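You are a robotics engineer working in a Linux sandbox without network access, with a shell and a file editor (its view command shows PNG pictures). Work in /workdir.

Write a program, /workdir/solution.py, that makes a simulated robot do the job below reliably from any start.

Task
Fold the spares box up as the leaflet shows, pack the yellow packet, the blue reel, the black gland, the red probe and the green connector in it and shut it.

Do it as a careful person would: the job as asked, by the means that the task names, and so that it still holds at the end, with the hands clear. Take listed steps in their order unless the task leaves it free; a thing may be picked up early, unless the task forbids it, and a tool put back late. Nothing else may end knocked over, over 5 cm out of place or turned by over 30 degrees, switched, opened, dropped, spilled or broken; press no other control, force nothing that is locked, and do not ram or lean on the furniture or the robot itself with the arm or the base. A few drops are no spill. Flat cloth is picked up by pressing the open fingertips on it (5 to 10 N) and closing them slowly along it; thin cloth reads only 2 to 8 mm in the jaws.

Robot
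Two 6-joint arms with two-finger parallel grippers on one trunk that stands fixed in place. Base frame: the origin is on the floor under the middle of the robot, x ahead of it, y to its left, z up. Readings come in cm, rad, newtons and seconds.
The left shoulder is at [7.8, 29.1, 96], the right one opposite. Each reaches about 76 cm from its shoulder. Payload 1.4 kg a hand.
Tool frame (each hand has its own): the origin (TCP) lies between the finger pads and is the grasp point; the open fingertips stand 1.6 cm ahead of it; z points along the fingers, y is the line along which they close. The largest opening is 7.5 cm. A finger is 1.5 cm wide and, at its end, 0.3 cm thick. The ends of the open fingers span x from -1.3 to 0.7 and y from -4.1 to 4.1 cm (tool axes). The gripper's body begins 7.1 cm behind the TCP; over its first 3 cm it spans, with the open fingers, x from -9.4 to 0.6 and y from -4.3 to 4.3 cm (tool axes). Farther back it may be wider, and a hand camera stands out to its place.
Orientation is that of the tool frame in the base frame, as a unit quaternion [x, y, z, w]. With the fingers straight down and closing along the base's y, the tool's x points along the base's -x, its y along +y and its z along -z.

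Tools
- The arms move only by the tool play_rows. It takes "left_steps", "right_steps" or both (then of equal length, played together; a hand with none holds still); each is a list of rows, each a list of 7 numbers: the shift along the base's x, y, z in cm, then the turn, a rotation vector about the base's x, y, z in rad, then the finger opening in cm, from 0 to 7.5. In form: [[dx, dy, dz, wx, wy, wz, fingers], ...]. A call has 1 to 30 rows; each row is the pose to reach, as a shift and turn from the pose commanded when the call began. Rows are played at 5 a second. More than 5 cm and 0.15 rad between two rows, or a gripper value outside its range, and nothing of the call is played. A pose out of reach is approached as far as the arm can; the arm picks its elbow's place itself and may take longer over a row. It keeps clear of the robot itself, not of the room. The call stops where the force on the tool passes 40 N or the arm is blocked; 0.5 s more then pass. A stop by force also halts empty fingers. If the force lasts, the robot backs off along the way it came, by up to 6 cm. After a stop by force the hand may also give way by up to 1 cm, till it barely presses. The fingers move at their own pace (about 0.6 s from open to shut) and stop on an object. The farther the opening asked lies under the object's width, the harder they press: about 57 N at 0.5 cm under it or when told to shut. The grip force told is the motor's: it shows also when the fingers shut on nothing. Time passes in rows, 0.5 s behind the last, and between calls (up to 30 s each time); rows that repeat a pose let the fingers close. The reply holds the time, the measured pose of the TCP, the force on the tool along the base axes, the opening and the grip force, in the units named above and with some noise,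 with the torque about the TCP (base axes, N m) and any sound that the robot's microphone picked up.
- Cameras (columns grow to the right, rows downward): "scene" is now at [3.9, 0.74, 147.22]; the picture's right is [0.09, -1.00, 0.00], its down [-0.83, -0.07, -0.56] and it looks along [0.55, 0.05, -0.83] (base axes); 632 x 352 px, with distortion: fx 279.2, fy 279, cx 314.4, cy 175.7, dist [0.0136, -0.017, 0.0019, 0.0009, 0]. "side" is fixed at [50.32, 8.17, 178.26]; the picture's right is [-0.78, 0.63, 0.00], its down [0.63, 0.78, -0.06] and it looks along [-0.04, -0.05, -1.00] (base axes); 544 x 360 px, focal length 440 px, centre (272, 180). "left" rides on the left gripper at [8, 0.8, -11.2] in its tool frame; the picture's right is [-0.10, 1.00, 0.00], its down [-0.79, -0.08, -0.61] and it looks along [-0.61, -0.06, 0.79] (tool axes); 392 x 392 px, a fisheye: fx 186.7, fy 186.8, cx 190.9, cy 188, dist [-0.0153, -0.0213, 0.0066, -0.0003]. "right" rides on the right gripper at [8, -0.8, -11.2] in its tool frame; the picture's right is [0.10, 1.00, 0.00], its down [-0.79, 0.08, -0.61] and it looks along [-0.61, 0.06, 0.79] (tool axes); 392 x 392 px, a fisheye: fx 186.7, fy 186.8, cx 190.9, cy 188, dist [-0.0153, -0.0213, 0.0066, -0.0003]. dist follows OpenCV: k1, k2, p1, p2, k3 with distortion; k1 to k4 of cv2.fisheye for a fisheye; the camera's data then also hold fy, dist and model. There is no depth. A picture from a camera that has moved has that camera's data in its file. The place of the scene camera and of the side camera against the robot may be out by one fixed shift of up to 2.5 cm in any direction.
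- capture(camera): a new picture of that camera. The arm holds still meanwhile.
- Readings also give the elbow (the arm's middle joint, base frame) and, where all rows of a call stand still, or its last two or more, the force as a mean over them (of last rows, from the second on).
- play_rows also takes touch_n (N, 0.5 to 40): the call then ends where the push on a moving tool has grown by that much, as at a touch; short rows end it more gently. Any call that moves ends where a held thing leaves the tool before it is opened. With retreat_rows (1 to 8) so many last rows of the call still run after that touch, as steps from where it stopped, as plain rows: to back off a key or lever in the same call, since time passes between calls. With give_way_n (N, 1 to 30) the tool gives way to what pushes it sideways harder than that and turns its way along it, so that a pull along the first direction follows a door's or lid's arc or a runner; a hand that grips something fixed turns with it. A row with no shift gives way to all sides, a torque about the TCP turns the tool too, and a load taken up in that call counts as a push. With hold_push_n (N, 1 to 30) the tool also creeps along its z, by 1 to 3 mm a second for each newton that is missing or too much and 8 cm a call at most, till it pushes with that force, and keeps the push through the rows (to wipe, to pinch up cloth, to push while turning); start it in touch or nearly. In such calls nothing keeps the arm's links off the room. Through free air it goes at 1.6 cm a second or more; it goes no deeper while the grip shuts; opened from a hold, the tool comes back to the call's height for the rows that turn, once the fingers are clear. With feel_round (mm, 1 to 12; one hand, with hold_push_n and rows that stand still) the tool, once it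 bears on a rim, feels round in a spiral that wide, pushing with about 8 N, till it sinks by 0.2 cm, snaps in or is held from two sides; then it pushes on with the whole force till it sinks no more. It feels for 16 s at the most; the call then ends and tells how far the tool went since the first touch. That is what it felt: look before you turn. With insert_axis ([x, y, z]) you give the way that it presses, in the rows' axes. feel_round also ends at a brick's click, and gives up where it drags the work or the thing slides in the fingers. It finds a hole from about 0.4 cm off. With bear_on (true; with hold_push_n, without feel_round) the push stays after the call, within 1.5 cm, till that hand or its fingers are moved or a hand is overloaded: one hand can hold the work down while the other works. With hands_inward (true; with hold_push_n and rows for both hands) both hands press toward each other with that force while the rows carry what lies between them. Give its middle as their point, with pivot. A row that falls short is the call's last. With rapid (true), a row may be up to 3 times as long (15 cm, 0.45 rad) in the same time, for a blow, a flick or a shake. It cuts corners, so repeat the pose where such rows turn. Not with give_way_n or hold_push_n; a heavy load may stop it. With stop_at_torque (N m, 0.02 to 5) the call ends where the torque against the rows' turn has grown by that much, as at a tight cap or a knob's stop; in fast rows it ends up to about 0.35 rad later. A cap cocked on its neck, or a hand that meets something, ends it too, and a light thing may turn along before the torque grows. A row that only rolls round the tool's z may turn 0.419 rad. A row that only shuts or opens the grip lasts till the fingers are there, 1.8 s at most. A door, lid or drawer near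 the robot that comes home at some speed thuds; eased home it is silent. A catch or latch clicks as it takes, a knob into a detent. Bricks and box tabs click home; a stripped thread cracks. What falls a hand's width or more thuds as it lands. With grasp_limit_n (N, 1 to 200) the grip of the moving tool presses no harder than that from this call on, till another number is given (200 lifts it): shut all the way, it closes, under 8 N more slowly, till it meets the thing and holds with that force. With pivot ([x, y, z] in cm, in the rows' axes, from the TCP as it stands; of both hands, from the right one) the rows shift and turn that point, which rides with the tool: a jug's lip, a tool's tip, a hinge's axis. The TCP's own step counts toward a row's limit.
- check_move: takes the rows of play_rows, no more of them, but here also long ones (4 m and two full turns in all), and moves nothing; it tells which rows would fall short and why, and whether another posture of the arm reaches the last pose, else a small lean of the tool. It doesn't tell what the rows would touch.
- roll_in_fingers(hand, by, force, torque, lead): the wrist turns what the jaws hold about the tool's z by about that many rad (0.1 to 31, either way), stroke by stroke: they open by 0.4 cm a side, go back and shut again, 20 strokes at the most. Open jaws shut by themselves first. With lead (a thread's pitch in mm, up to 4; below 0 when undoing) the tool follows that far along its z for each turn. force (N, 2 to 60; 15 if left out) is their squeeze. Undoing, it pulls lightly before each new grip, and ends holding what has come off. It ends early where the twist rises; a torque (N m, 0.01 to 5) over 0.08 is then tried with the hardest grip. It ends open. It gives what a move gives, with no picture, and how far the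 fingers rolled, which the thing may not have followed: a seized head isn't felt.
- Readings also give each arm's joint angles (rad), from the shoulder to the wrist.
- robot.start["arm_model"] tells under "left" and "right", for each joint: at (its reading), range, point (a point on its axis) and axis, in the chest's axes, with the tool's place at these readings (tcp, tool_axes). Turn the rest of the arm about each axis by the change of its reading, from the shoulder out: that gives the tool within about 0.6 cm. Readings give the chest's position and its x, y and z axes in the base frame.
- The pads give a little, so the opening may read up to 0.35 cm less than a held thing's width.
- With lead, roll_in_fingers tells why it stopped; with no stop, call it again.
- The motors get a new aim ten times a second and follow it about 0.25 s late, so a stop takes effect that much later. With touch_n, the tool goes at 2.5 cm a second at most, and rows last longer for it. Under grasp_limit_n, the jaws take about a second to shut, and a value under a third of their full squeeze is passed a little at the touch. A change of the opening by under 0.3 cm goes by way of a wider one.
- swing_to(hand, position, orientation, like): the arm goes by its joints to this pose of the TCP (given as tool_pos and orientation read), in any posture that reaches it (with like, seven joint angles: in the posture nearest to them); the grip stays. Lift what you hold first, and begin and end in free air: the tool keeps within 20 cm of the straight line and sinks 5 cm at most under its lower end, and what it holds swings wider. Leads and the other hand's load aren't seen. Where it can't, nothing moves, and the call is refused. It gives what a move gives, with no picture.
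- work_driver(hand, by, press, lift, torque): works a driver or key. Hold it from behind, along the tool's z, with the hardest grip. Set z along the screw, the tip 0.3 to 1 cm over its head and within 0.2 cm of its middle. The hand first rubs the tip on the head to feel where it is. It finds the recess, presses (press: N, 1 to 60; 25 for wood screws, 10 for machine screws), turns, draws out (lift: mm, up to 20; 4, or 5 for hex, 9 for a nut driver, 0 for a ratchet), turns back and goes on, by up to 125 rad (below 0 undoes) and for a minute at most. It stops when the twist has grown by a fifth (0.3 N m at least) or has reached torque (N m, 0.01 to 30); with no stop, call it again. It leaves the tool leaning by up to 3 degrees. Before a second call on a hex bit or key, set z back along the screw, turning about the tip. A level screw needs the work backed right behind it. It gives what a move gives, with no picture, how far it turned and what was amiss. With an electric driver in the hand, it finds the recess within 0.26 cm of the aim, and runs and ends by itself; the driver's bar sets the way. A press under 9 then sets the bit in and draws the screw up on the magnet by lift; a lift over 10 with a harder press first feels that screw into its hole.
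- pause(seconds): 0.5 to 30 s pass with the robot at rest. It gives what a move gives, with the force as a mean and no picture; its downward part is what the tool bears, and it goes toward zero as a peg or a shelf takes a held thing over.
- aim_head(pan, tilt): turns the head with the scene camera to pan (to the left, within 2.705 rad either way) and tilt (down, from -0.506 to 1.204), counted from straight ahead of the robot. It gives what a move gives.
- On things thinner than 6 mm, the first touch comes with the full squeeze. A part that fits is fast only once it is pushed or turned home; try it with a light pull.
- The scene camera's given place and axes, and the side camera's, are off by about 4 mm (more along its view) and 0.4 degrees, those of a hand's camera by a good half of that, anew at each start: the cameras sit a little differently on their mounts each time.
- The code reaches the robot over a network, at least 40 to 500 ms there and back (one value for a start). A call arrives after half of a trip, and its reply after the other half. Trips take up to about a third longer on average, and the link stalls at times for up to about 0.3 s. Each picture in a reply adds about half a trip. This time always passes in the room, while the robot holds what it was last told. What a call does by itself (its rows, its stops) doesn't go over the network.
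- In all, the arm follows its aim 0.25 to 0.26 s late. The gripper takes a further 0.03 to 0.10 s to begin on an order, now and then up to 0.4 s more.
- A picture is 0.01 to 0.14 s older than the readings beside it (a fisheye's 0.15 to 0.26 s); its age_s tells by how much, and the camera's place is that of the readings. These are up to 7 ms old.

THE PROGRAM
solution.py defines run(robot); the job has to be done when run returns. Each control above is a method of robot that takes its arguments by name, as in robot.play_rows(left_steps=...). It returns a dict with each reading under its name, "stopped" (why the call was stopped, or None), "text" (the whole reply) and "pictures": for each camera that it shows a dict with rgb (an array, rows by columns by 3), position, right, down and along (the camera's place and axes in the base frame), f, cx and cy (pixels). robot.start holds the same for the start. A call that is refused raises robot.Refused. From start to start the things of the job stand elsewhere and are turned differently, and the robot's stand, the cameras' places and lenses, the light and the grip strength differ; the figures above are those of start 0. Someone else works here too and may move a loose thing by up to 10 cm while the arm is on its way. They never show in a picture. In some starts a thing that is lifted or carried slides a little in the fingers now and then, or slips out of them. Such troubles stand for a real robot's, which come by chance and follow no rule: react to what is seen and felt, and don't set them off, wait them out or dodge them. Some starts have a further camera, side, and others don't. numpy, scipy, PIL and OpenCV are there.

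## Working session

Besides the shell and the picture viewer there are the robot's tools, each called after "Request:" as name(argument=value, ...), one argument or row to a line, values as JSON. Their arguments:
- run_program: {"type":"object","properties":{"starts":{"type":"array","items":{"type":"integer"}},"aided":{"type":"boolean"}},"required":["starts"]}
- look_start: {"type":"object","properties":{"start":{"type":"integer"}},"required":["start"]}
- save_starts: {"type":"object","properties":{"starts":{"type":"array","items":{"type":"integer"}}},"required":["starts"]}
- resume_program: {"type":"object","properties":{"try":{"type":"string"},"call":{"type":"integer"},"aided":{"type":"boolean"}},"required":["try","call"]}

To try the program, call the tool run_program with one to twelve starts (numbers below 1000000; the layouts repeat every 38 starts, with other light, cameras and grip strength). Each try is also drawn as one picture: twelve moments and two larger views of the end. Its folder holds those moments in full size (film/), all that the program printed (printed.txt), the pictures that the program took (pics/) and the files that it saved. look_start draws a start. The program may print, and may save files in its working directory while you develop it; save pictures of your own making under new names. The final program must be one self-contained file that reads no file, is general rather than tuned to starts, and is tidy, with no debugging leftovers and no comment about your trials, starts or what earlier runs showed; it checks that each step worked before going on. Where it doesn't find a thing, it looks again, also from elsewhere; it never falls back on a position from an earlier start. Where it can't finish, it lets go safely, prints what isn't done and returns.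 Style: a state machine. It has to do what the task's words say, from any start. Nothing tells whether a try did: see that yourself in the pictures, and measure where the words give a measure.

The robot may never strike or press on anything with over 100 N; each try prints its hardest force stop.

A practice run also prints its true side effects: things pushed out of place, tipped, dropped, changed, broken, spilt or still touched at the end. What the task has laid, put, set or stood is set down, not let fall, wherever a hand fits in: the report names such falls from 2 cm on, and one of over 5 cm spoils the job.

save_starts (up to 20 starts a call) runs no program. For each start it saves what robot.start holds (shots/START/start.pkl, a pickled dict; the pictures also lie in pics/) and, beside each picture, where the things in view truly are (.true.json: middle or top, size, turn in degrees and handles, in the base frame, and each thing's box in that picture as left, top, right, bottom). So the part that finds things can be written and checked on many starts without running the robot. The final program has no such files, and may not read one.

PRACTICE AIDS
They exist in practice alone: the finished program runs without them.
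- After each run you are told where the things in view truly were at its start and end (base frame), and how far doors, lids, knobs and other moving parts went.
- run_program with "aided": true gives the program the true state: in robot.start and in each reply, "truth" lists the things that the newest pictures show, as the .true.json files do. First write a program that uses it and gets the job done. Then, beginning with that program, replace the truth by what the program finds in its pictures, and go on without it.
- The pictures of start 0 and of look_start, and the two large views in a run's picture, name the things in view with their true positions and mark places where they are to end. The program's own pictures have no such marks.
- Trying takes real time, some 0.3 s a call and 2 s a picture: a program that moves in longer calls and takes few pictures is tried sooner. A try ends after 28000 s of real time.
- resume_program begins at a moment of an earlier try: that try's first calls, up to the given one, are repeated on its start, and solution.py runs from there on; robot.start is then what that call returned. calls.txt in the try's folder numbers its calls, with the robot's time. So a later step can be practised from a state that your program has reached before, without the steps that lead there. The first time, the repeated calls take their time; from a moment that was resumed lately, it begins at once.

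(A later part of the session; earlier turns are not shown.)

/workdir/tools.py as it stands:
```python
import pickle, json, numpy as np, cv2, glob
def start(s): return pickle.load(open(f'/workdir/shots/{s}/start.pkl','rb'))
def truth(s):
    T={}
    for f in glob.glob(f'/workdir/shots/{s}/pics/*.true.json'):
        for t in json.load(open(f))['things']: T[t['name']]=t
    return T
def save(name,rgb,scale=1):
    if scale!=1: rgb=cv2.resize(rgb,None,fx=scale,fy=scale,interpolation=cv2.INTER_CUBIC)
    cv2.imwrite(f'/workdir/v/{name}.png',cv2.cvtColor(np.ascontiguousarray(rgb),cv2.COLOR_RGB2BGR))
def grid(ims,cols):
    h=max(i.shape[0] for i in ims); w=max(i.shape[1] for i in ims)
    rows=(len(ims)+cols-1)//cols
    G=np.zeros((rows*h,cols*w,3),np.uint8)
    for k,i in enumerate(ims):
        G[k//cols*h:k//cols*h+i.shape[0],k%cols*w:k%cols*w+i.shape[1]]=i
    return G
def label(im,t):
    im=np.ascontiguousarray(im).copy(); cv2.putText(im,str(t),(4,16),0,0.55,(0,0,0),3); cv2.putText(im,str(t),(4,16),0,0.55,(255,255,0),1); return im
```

View /workdir/v/s0.png

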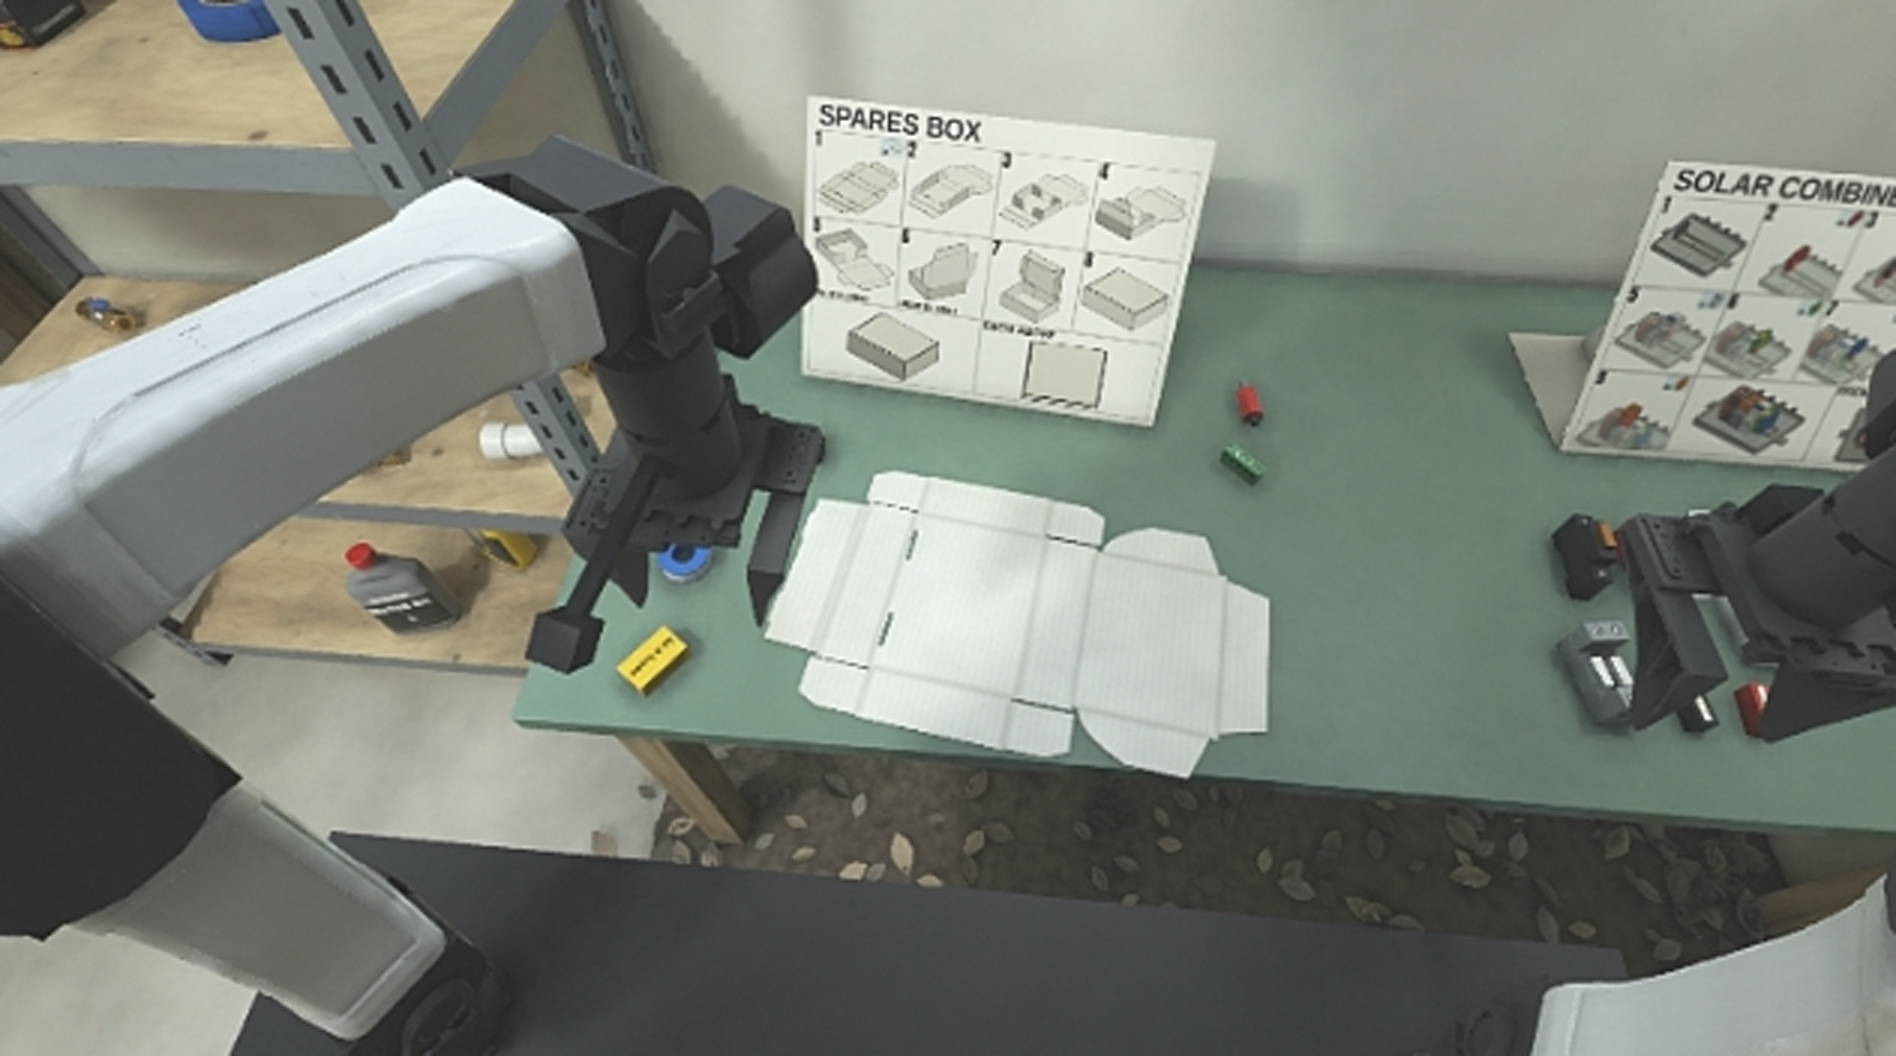

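View /workdir/v/s0leaf.png

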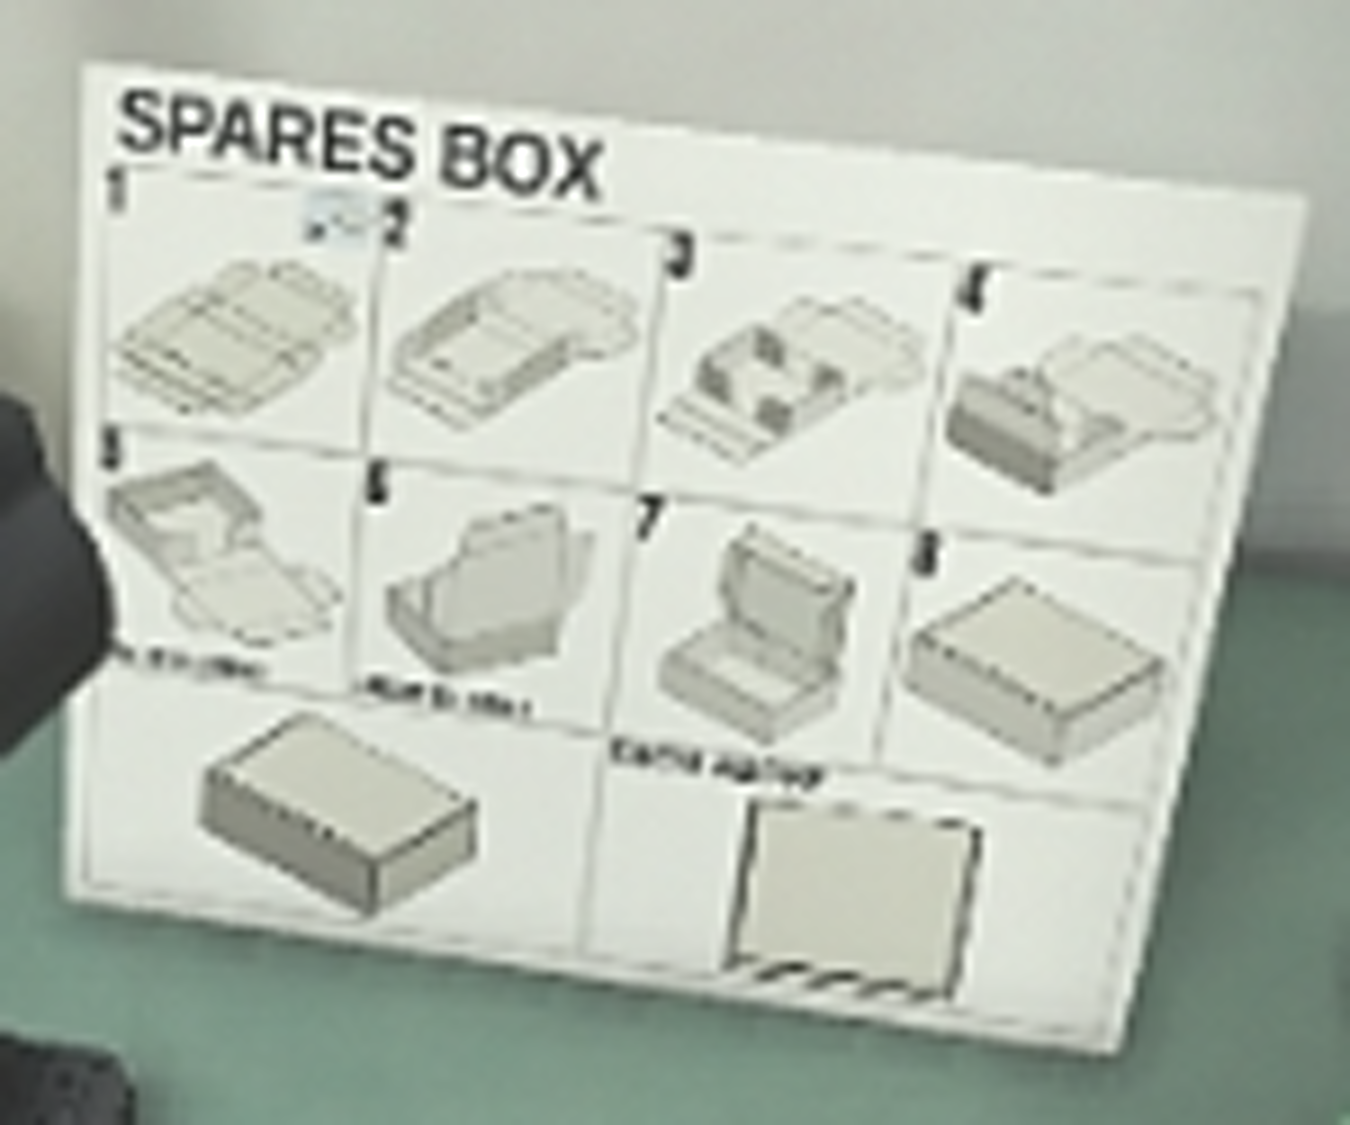

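View /workdir/v/s0side.png

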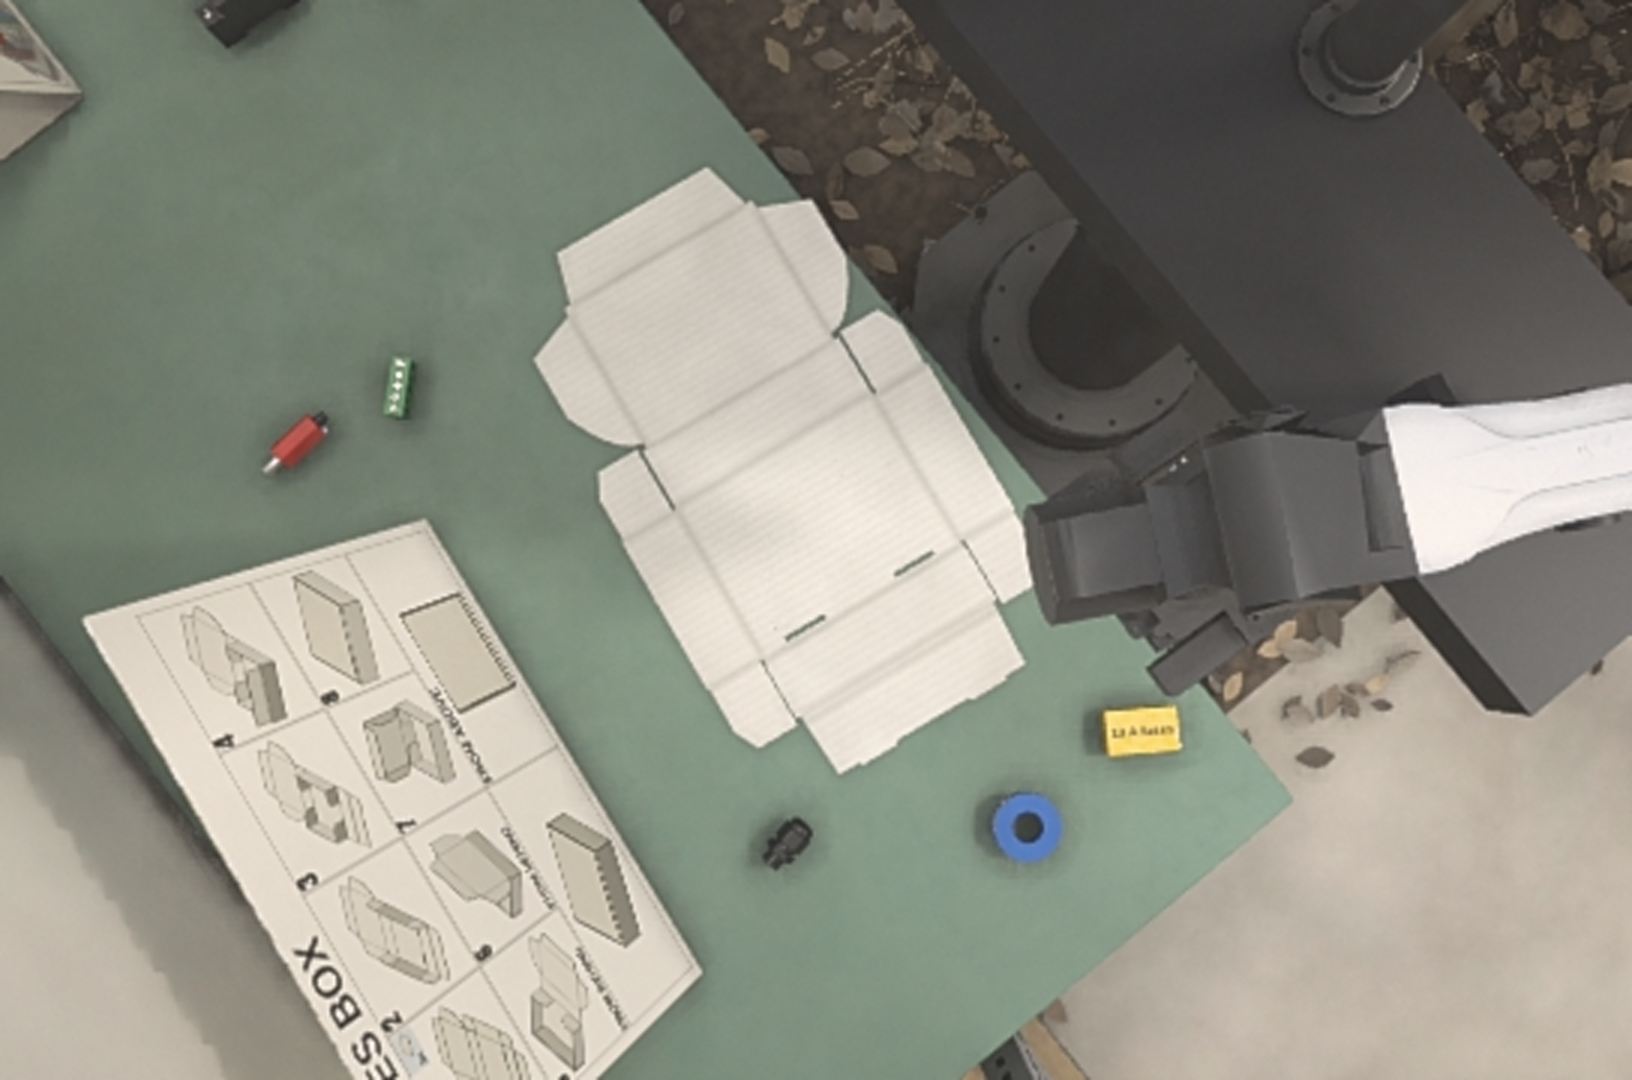

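```bash
cd /workdir; python3 -c "
from tools import *
for k in range(0,38,12):
    save(f'g{k}',grid([label(start(s)['pictures']['scene']['rgb'],s) for s in range(k,min(38,k+12))],3))
import collections
P=collections.defaultdict(list)
for s in range(38):
    T=truth(s); b=T['spares box']; c=np.array(b['centre']); a=np.radians(b['yaw']); R=np.array([[np.cos(a),np.sin(a),0],[-np.sin(a),np.cos(a),0],[0,0,1]])
    for n,t in T.items():
        if n.startswith('spares box ') and 'pivot' in t:
            P[n].append(np.r_[R@(t['centre']-c),R@(t['pivot']-c),R@t['axis'],R@(t.get('handles',[c])[0]-c),t['shut_open']])
        elif not n.startswith('spares'): P[n].append(np.r_[t.get('size',[0,0,0]),t.get('tilt',0)])
np.set_printoptions(precision=2,suppress=True,linewidth=200)
for n,v in sorted(P.items()):
    v=np.array(v); print(n,len(v),v.mean(0),v.std(0).max().round(2))
"
```

```text
black fuse holder 9 [1.8 7.8 6.2 0. ] 0.0
black gland 38 [2.6 4.2 2.3 0. ] 0.0
black plug-in fuse 11 [1.6 4.4 2.2 0. ] 0.0
blue reel 38 [5.2 5.2 1.8 0. ] 0.0
green connector 38 [4.7 1.5 2.1 0. ] 0.0
red fuse holder 7 [1.8 7.8 6.2 0. ] 0.0
red plug-in fuse 7 [1.6 4.4 2.2 0. ] 0.0
red probe 38 [2.3 6.6 2.  0. ] 0.0
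spares box back wall 27 [-0.01  9.72  0.   -0.02  7.15  0.    1.   -0.    0.    0.    0.    0.   90.    0.  ] 0.06
spares box front wall 22 [ 0.   -9.73  0.    0.01 -7.17  0.   -1.    0.    0.    0.    0.    0.   90.    0.  ] 0.06
spares box inner wall 21 [ -0.   -15.46   0.     0.   -12.93   0.    -1.     0.     0.     0.01 -17.17   0.    90.     0.  ] 0.09
spares box left back ear 16 [-11.7    9.68   0.   -11.77   6.83   0.     1.    -0.     0.   -10.68  11.88   0.    90.     0.  ] 0.09
spares box left front ear 6 [-11.68  -9.76   0.   -11.77  -6.83   0.    -1.    -0.     0.   -10.67 -12.03   0.    90.     0.  ] 0.08
spares box left lid wing 16 [-10.62  19.24   0.    -8.68  18.95   0.     0.     1.     0.   -12.18  20.45   0.    90.     0.  ] 0.1
spares box left side 6 [-11.72   0.02   0.    -9.14   0.02   0.    -0.     1.     0.     0.     0.     0.    90.     0.  ] 0.09
spares box lid 26 [ 0.   18.92  0.    0.   12.26  0.    1.   -0.    0.    0.    0.    0.   90.    0.  ] 0.1
spares box lid flap 22 [-0.01 27.67  0.   -0.01 25.57  0.    1.   -0.    0.   -0.01 29.05  0.   90.    0.  ] 0.15
spares box right back ear 25 [11.7   9.67  0.   11.78  6.79  0.    1.   -0.    0.   11.28 11.86  0.   90.    0.  ] 0.07
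spares box right front ear 30 [ 11.69  -9.76   0.    11.78  -6.83   0.    -1.     0.     0.    11.28 -12.03   0.    90.     0.  ] 0.08
spares box right lid wing 28 [10.62 19.22  0.    8.69 18.94  0.   -0.   -1.    0.   12.19 20.44  0.   90.    0.  ] 0.1
spares box right side 27 [11.72 -0.02  0.    9.15 -0.02  0.   -0.   -1.    0.    0.    0.    0.   90.    0.  ] 0.07
spares box wall top 23 [ -0.01 -12.62   0.     0.01 -12.28   0.    -1.     0.     0.     0.     0.     0.    90.     0.  ] 0.07
surge arrester socket 11 [3.6 8.2 4.6 0. ] 0.0
yellow packet 38 [5.6 3.4 2.  0. ] 0.0
```

View /workdir/v/g0.png

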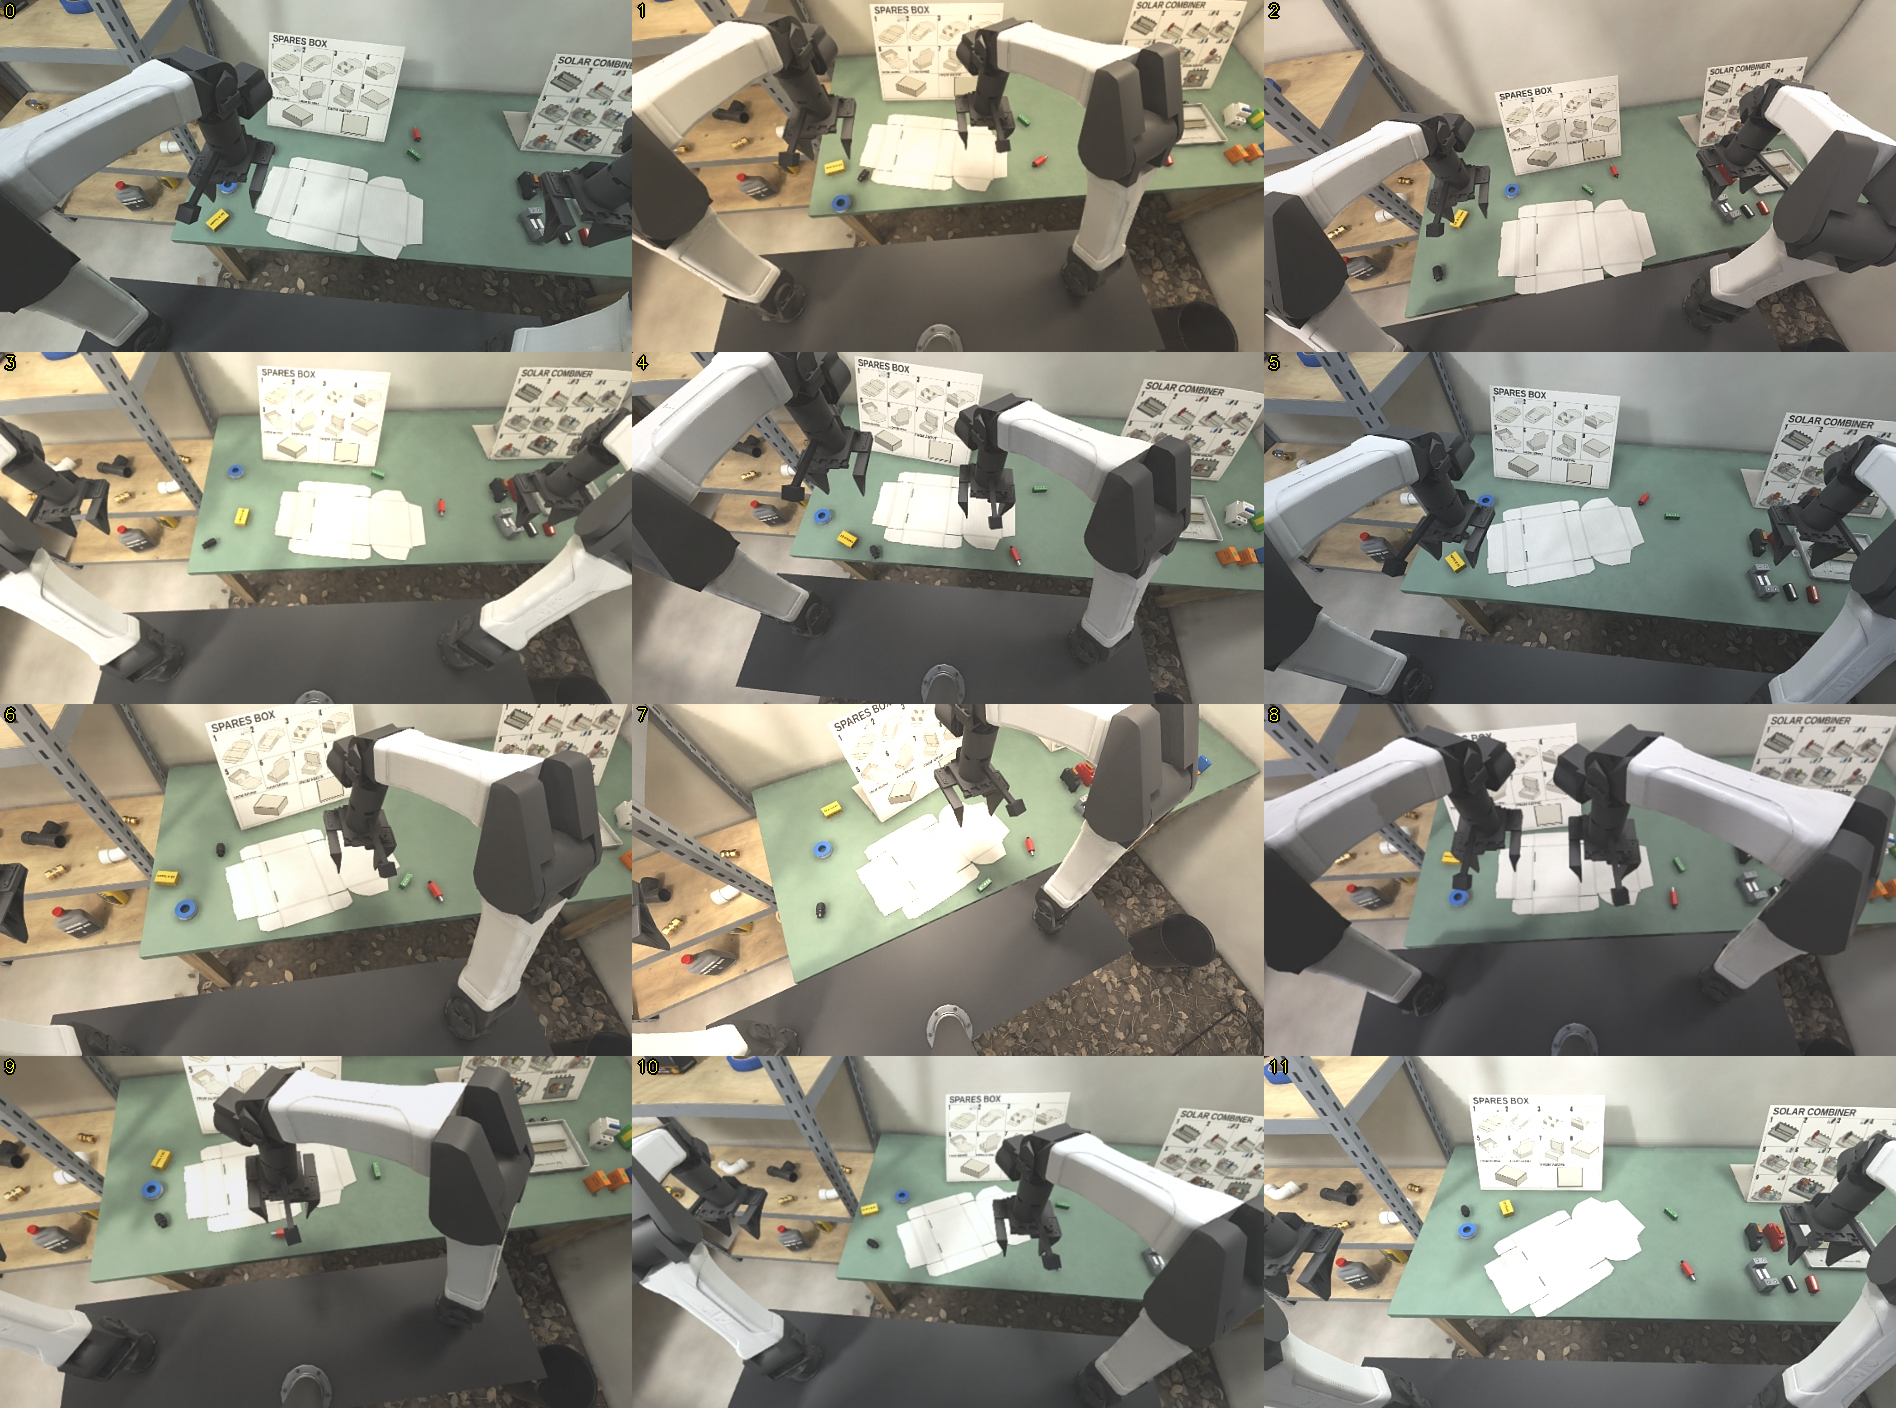

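View /workdir/v/g12.png

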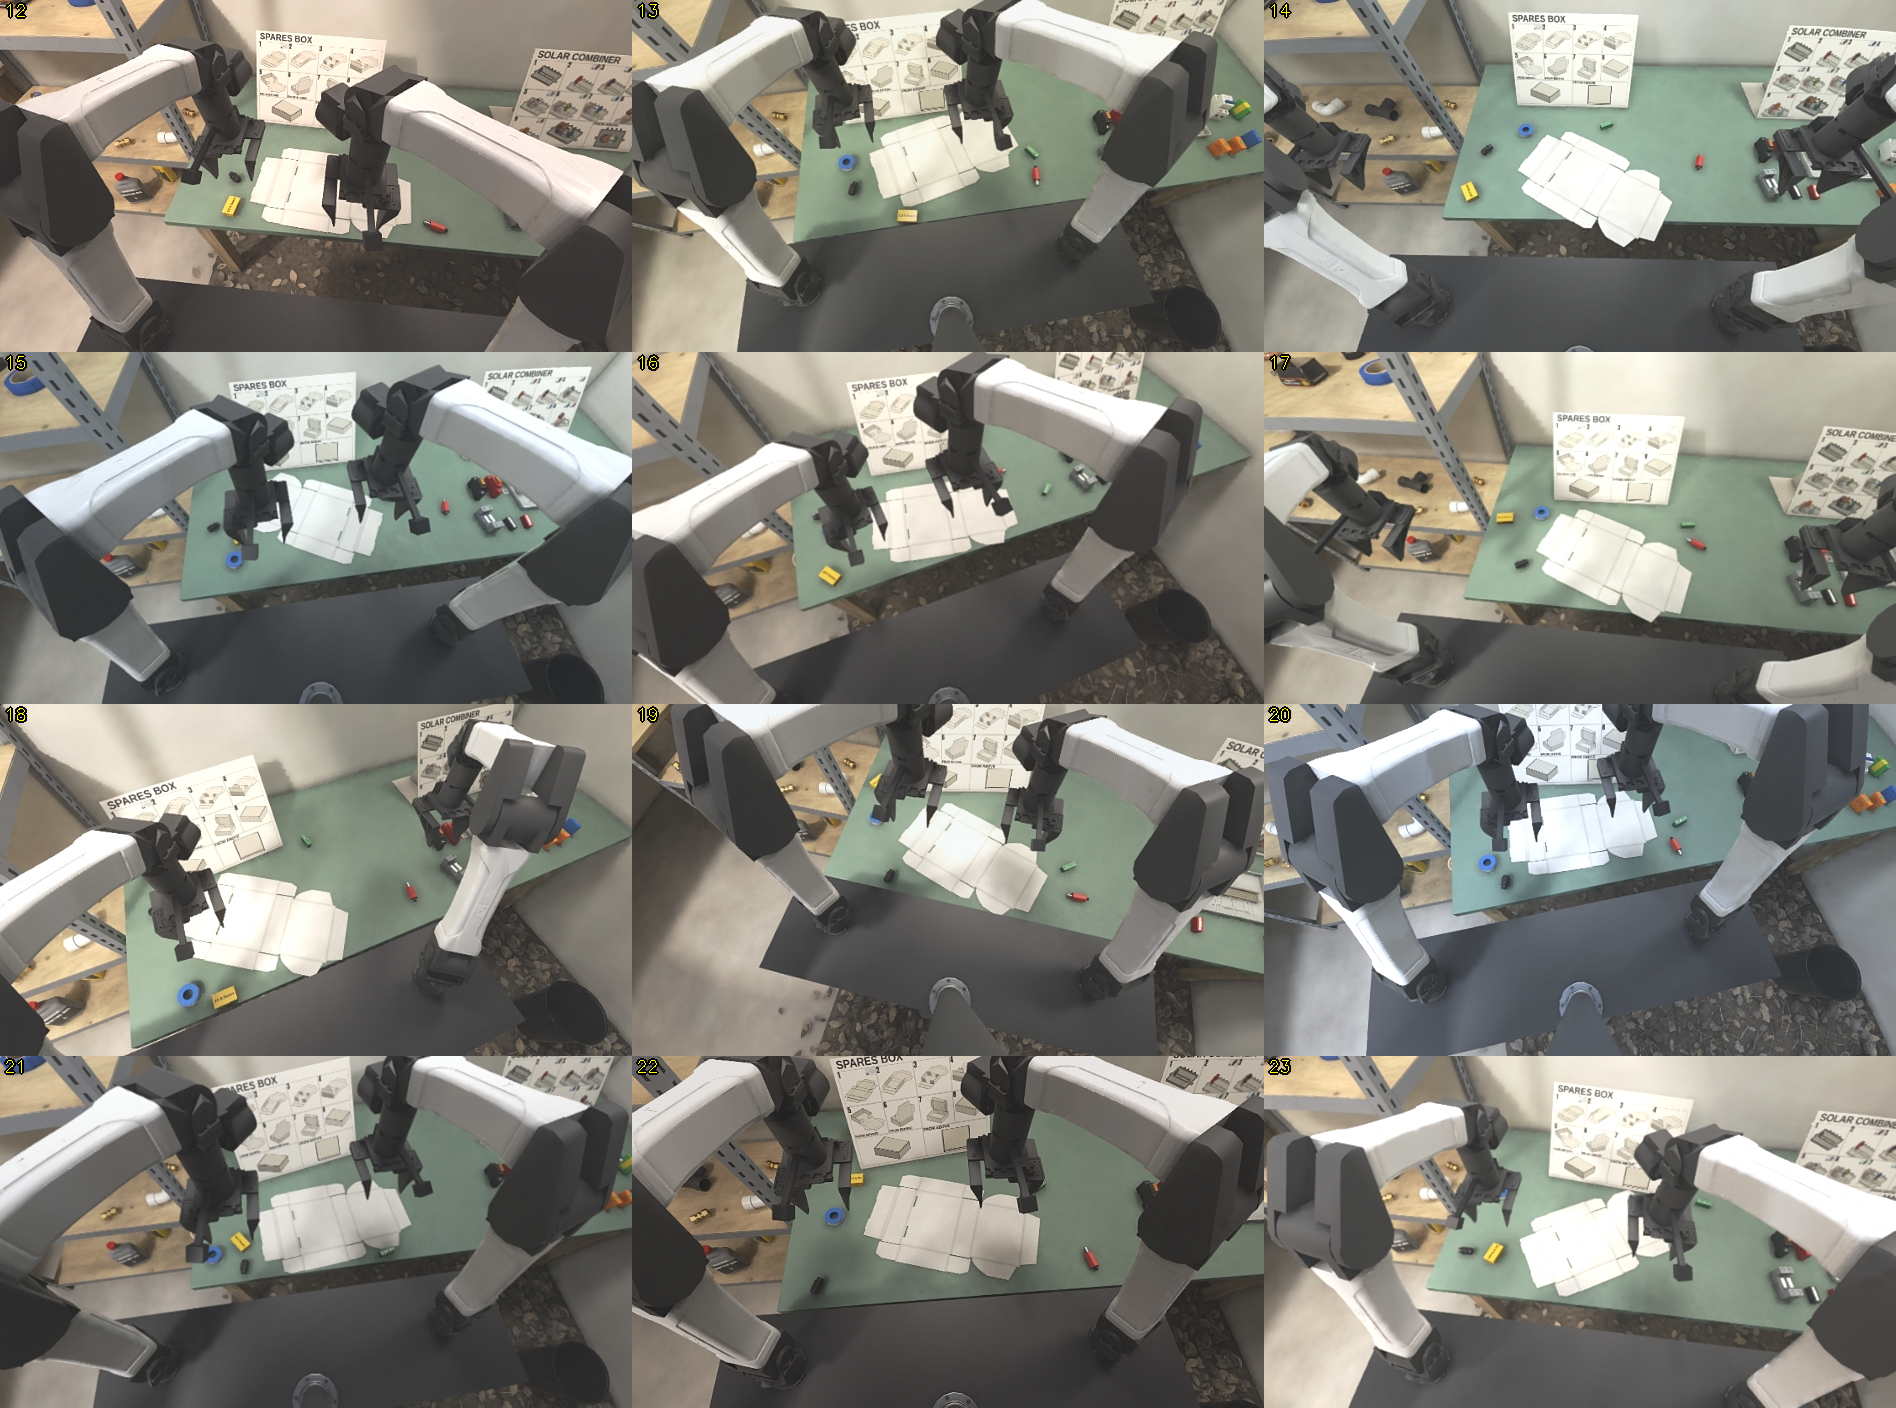

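View /workdir/v/g24.png

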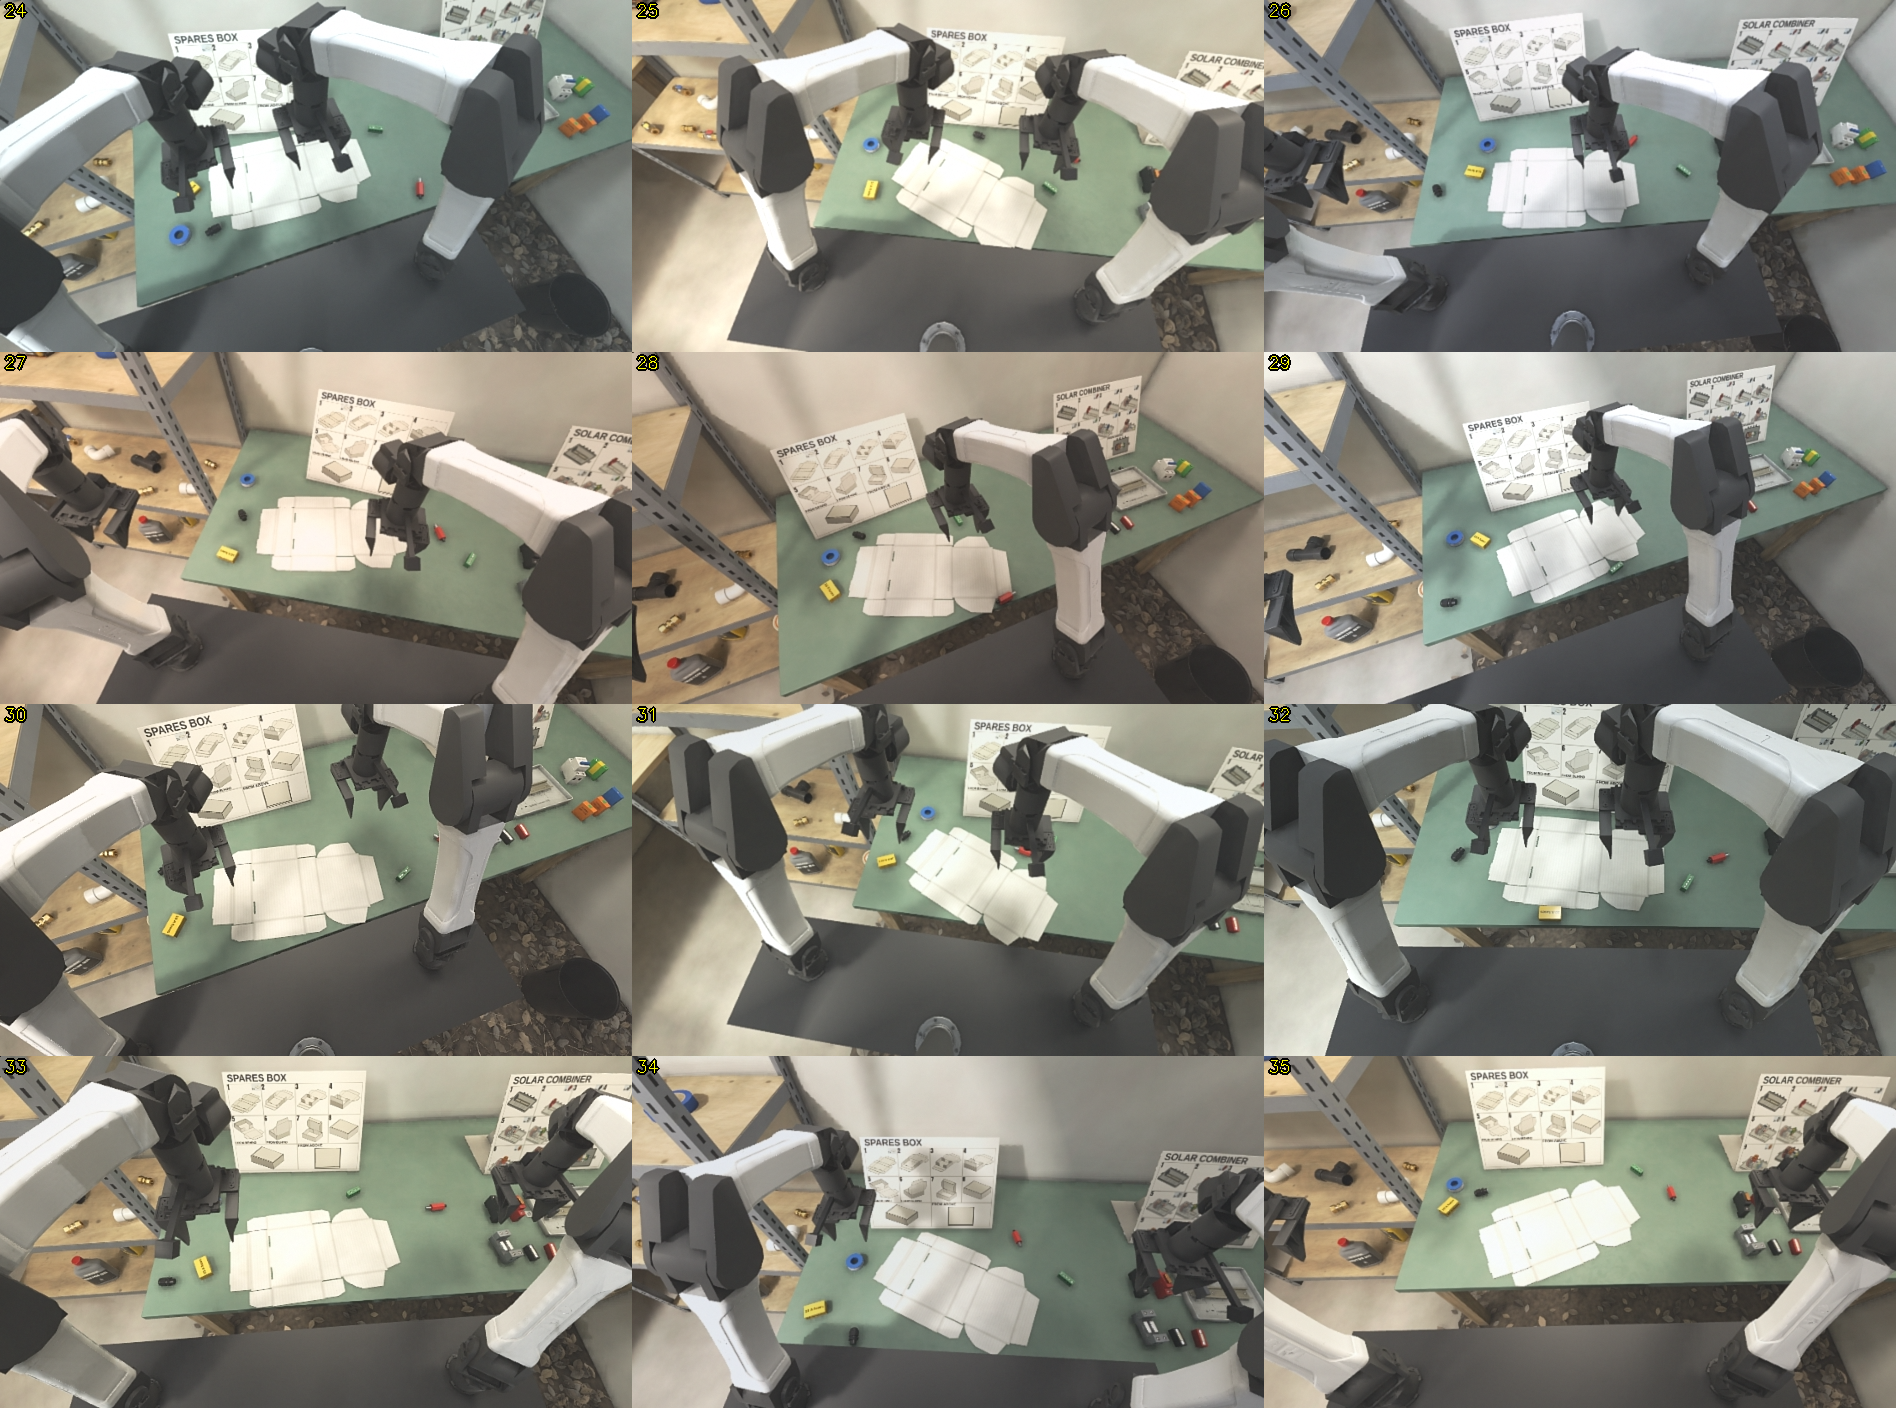

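```bash
cd /workdir; pip list 2>/dev/null; which gcc g++ cc; cat > solution.py <<'E'
import numpy as np, os, time
from scipy.spatial.transform import Rotation as Rot
def run(robot):
    print(os.getcwd(), os.listdir('.'), [a for a in dir(robot) if not a.startswith('_')])
    s=robot.start
    print(s.keys())
    print(s['truth'])
    def mv(h,p,R,g,st):
        p0=np.array(st[h+'_tool_pos']); R0=Rot.from_quat(st[h+'_orientation'])
        d=np.array(p)-p0; w=(R*R0.inv()).as_rotvec()
        n=int(max(np.linalg.norm(d)/3,np.linalg.norm(w)/0.12))+1
        rows=[[*(d*k/n),*(w*k/n),g] for k in range(1,n+1)]
        print(robot.check_move(**{h+'_steps':rows}))
        r=robot.play_rows(**{h+'_steps':rows})
        print(r.keys(), list(r['pictures'])); print(r['text'])
        return r
    D=Rot.from_quat([0,1,0,0])
    r=mv('left',[58,3,92],Rot.from_euler('y',-25,degrees=True)*D,7.5,s)
    c=robot.capture(camera='left'); print(c.keys(), c['text'])
    r=mv('left',[66,3,90],Rot.from_euler('y',-25,degrees=True)*D,7.5,r)
    c=robot.capture(camera='left')
    r=mv('left',[40,6,92],D,7.5,r)
    r=mv('right',[42,-8,98],Rot.from_euler('z',90,degrees=True)*Rot.from_euler('y',-40,degrees=True)*D,7.5,r)
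    c=robot.capture(camera='right')
    c=robot.capture(camera='scene')
    r=mv('left',[40,6,92],Rot.from_euler('z',-90,degrees=True)*D,0,r)
    c=robot.capture(camera='right')
    c=robot.capture(camera='left')
    c=robot.capture(camera='scene')
    print(c.get('truth'))
E
```

```text
which: no gcc in (/usr/local/sbin:/usr/local/bin:/usr/sbin:/usr/bin:/sbin:/bin)
which: no g++ in (/usr/local/sbin:/usr/local/bin:/usr/sbin:/usr/bin:/sbin:/bin)
which: no cc in (/usr/local/sbin:/usr/local/bin:/usr/sbin:/usr/bin:/sbin:/bin)
```

Request:
run_program(
  starts=[0],
  aided=true,
)

```text
start 0: the program ran to its end; ended at 13 s after 17 calls; force stops 0; side effects: none; picture: runs/003_start0/film.png
truly, at the start (base frame, cm): spares box middle [45.8, 1.1, 72.1], turned 172.0 degrees; yellow packet middle [36.3, 29.6, 73.0], turned 146.0 degrees; spares box inside top [45.8, 1.0, 72.3], turned 172.0 degrees; blue reel middle [48.0, 29.8, 72.9], turned -139.0 degrees; black gland middle [63.4, 19.1, 73.1], turned -82.0 degrees; red probe middle [74.2, -30.2, 73.0], turned -85.0 degrees; green connector middle [64.9, -28.4, 73.0], turned -136.0 degrees; spares box right front ear middle [35.7, 12.5, 72.1], turned to -0.0 degrees (shut 90.0, open 0.0); surge arrester socket middle [42.0, -58.5, 74.3], turned -83.0 degrees; spares box right side middle [34.2, 2.9, 72.1], turned to 0.0 degrees (shut 90.0, open 0.0); spares box wall top middle [47.7, 13.6, 72.1], turned to -0.0 degrees (shut 90.0, open 0.0); spares box inner wall middle [48.1, 16.4, 72.1], turned to -0.0 degrees (shut 90.0, open 0.0); spares box front wall middle [47.2, 10.7, 72.1], turned to -0.0 degrees (shut 90.0, open 0.0); black plug-in fuse middle [40.0, -66.0, 73.1], turned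 -86.0 degrees; spares box lid flap middle [41.7, -26.2, 72.1], turned to 0.0 degrees (shut 90.0, open 0.0); spares box right back ear middle [32.8, -6.7, 72.1], turned to 0.0 degrees (shut 90.0, open 0.0)
truly, at the end (base frame, cm): spares box middle [45.8, 1.1, 72.1], turned 172.0 degrees; yellow packet middle [36.3, 29.6, 73.0], turned 146.0 degrees; spares box inside top [45.8, 1.0, 72.3], turned 172.0 degrees; blue reel middle [48.0, 29.8, 72.9], turned -139.0 degrees; black gland middle [63.4, 19.1, 73.1], turned -82.0 degrees; red probe middle [74.2, -30.2, 73.0], turned -85.0 degrees; green connector middle [64.9, -28.4, 73.0], turned -136.0 degrees; spares box right side middle [34.2, 2.9, 72.1], turned to 0.0 degrees (shut 90.0, open 0.0); spares box right front ear middle [35.7, 12.5, 72.1], turned to -0.0 degrees (shut 90.0, open 0.0); spares box front wall middle [47.2, 10.7, 72.1], turned to -0.0 degrees (shut 90.0, open 0.0); spares box wall top middle [47.7, 13.6, 72.1], turned to -0.0 degrees (shut 90.0, open 0.0); spares box inner wall middle [48.1, 16.4, 72.1], turned to -0.0 degrees (shut 90.0, open 0.0); spares box right back ear middle [32.8, -6.7, 72.1], turned to 0.0 degrees (shut 90.0, open 0.0); spares box back wall middle [44.4, -8.5, 72.1], turned to -0.0 degrees (shut 90.0, open 0.0); spares box left side middle [57.4, -0.6, 72.1], turned to 0.0 degrees (shut 90.0, open 0.0); spares box left front ear middle [58.8, 9.0, 72.1], turned to -0.0 degrees (shut 90.0, open 0.0)
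truly, parts that move: spares box right front ear turns from 90 (shut) to 0 (open) degrees: -0 at the start, -0 to -0 on the way, -0 at the end; spares box right side turns from 90 (shut) to 0 (open) degrees: 0 at the start, 0 to 0 on the way, 0 at the end; spares box wall top turns from 90 (shut) to 0 (open) degrees: -0 at the start, -0 to -0 on the way, -0 at the end; spares box inner wall turns from 90 (shut) to 0 (open) degrees: -0 at the start, -0 to -0 on the way, -0 at the end; spares box front wall turns from 90 (shut) to 0 (open) degrees: -0 at the start, -0 to -0 on the way, -0 at the end; spares box lid flap turns from 90 (shut) to 0 (open) degrees: 0 at the start, 0 to 0 on the way, 0 at the end; spares box right back ear turns from 90 (shut) to 0 (open) degrees: 0 at the start, 0 to 0 on the way, 0 at the end; spares box left front ear turns from 90 (shut) to 0 (open) degrees: -0 at the start, -0 to -0 on the way, -0 at the end
: 'yellow packet', 'centre': [36.3, 29.6, 73.0], 'size': [5.6, 3.4, 2.0], 'yaw': 146.0, 'tilt': 0, 'foot_top_z': [72.0, 74.0]}, {'name': 'spares box inside', 'top': [45.8, 1.0, 72.3], 'size': [15.6, 10.6], 'yaw': 172.0}, {'name': 'blue reel', 'centre': [48.0, 29.8, 72.9], 'size': [5.2, 5.2, 1.8], 'yaw': -139.0, 'tilt': 0, 'foot_top_z': [72.0, 73.8]}, {'name': 'black gland', 'centre': [63.4, 19.1, 73.1], 'size': [2.6, 4.2, 2.3], 'yaw': -82.0, 'tilt': 0, 'foot_top_z': [72.0, 74.3]}, {'name': 'red probe', 'centre': [74.2, -30.2, 73.0], 'size': [2.3, 6.6, 2.0], 'yaw': -85.0, 'tilt': 0, 'foot_top_z': [72.0, 74.0]}, {'name': 'green connector', 'centre': [64.9, -28.4, 73.0], 'size': [4.7, 1.5, 2.1], 'yaw': -136.0, 'tilt': 0, 'foot_top_z': [72.0, 74.1]}, {'name': 'spares box right side', 'centre': [34.2, 2.9, 72.1], 'moves': 'turns', 'axis':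 [0.15, 0.99, 0.0], 'pivot': [36.8, 2.5, 72.1], 'now': 0.0, 'shut_open': [90.0, 0.0]}, {'name': 'spares box right front ear', 'centre': [35.7, 12.5, 72.1], 'handles': [[36.4, 14.7, 72.1]], 'moves': 'turns', 'axis': [0.99, -0.15, 0.0], 'pivot': [35.2, 9.6, 72.1], 'now': -0.0, 'shut_open': [90.0, 0.0]}, {'name': 'spares box front wall', 'centre': [47.2, 10.7, 72.1], 'moves': 'turns', 'axis': [0.99, -0.15, 0.0], 'pivot': [46.9, 8.2, 72.1], 'now': -0.0, 'shut_open': [90.0, 0.0]}, {'name': 'spares box wall top', 'centre': [47.7, 13.6, 72.1], 'moves': 'turns', 'axis': [0.99, -0.15, 0.0], 'pivot': [47.6, 13.3, 72.1], 'now': -0.0, 'shut_open': [90.0, 0.0]}, {'name': 'spares box inner wall', 'centre': [48.1, 16.4, 72.1], 'handles': [[48.3, 18.1, 72.1]], 'moves': 'turns', 'axis': [0.99, -0.15, 0.0], 'pivot': [47.7, 13.9, 72.1], 'now': -0.0, 'shut_open': [90.0, 0.0]}, {'name': 'spares box right back ear', 'centre': [32.8, -6.7, 72.1], 'handles': [[32.9, -9.0, 72.1]], 'moves': 'turns', 'axis': [-0.99, 0.15, 0.0], 'pivot': [33.2, -3.9, 72.1], 'now': 0.0, 'shut_open': [90.0, 0.0]}, {'name': 'spares box back wall', 'centre': [44.4, -8.5, 72.1], 'moves': 'turns', 'axis': [-0.99, 0.15, 0.0], 'pivot': [44.8, -6.0, 72.1], 'now': -0.0, 'shut_open': [90.0, 0.0]}, {'name': 'spares box left side', 'centre': [57.4, -0.6, 72.1], 'moves': 'turns', 'axis': [-0.15, -0.99, 0.0], 'pivot': [54.9, -0.2, 72.1], 'now': 0.0, 'shut_open': [90.0, 0.0]}, {'name': 'spares box left front ear', 'centre': [58.8, 9.0, 72.1], 'handles': [[58.2, 11.4, 72.1]], 'moves': 'turns', 'axis': [0.99, -0.15, 0.0], 'pivot': [58.5, 6.1, 72.1], 'now': -0.0, 'shut_open': [90.0, 0.0]}]
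```

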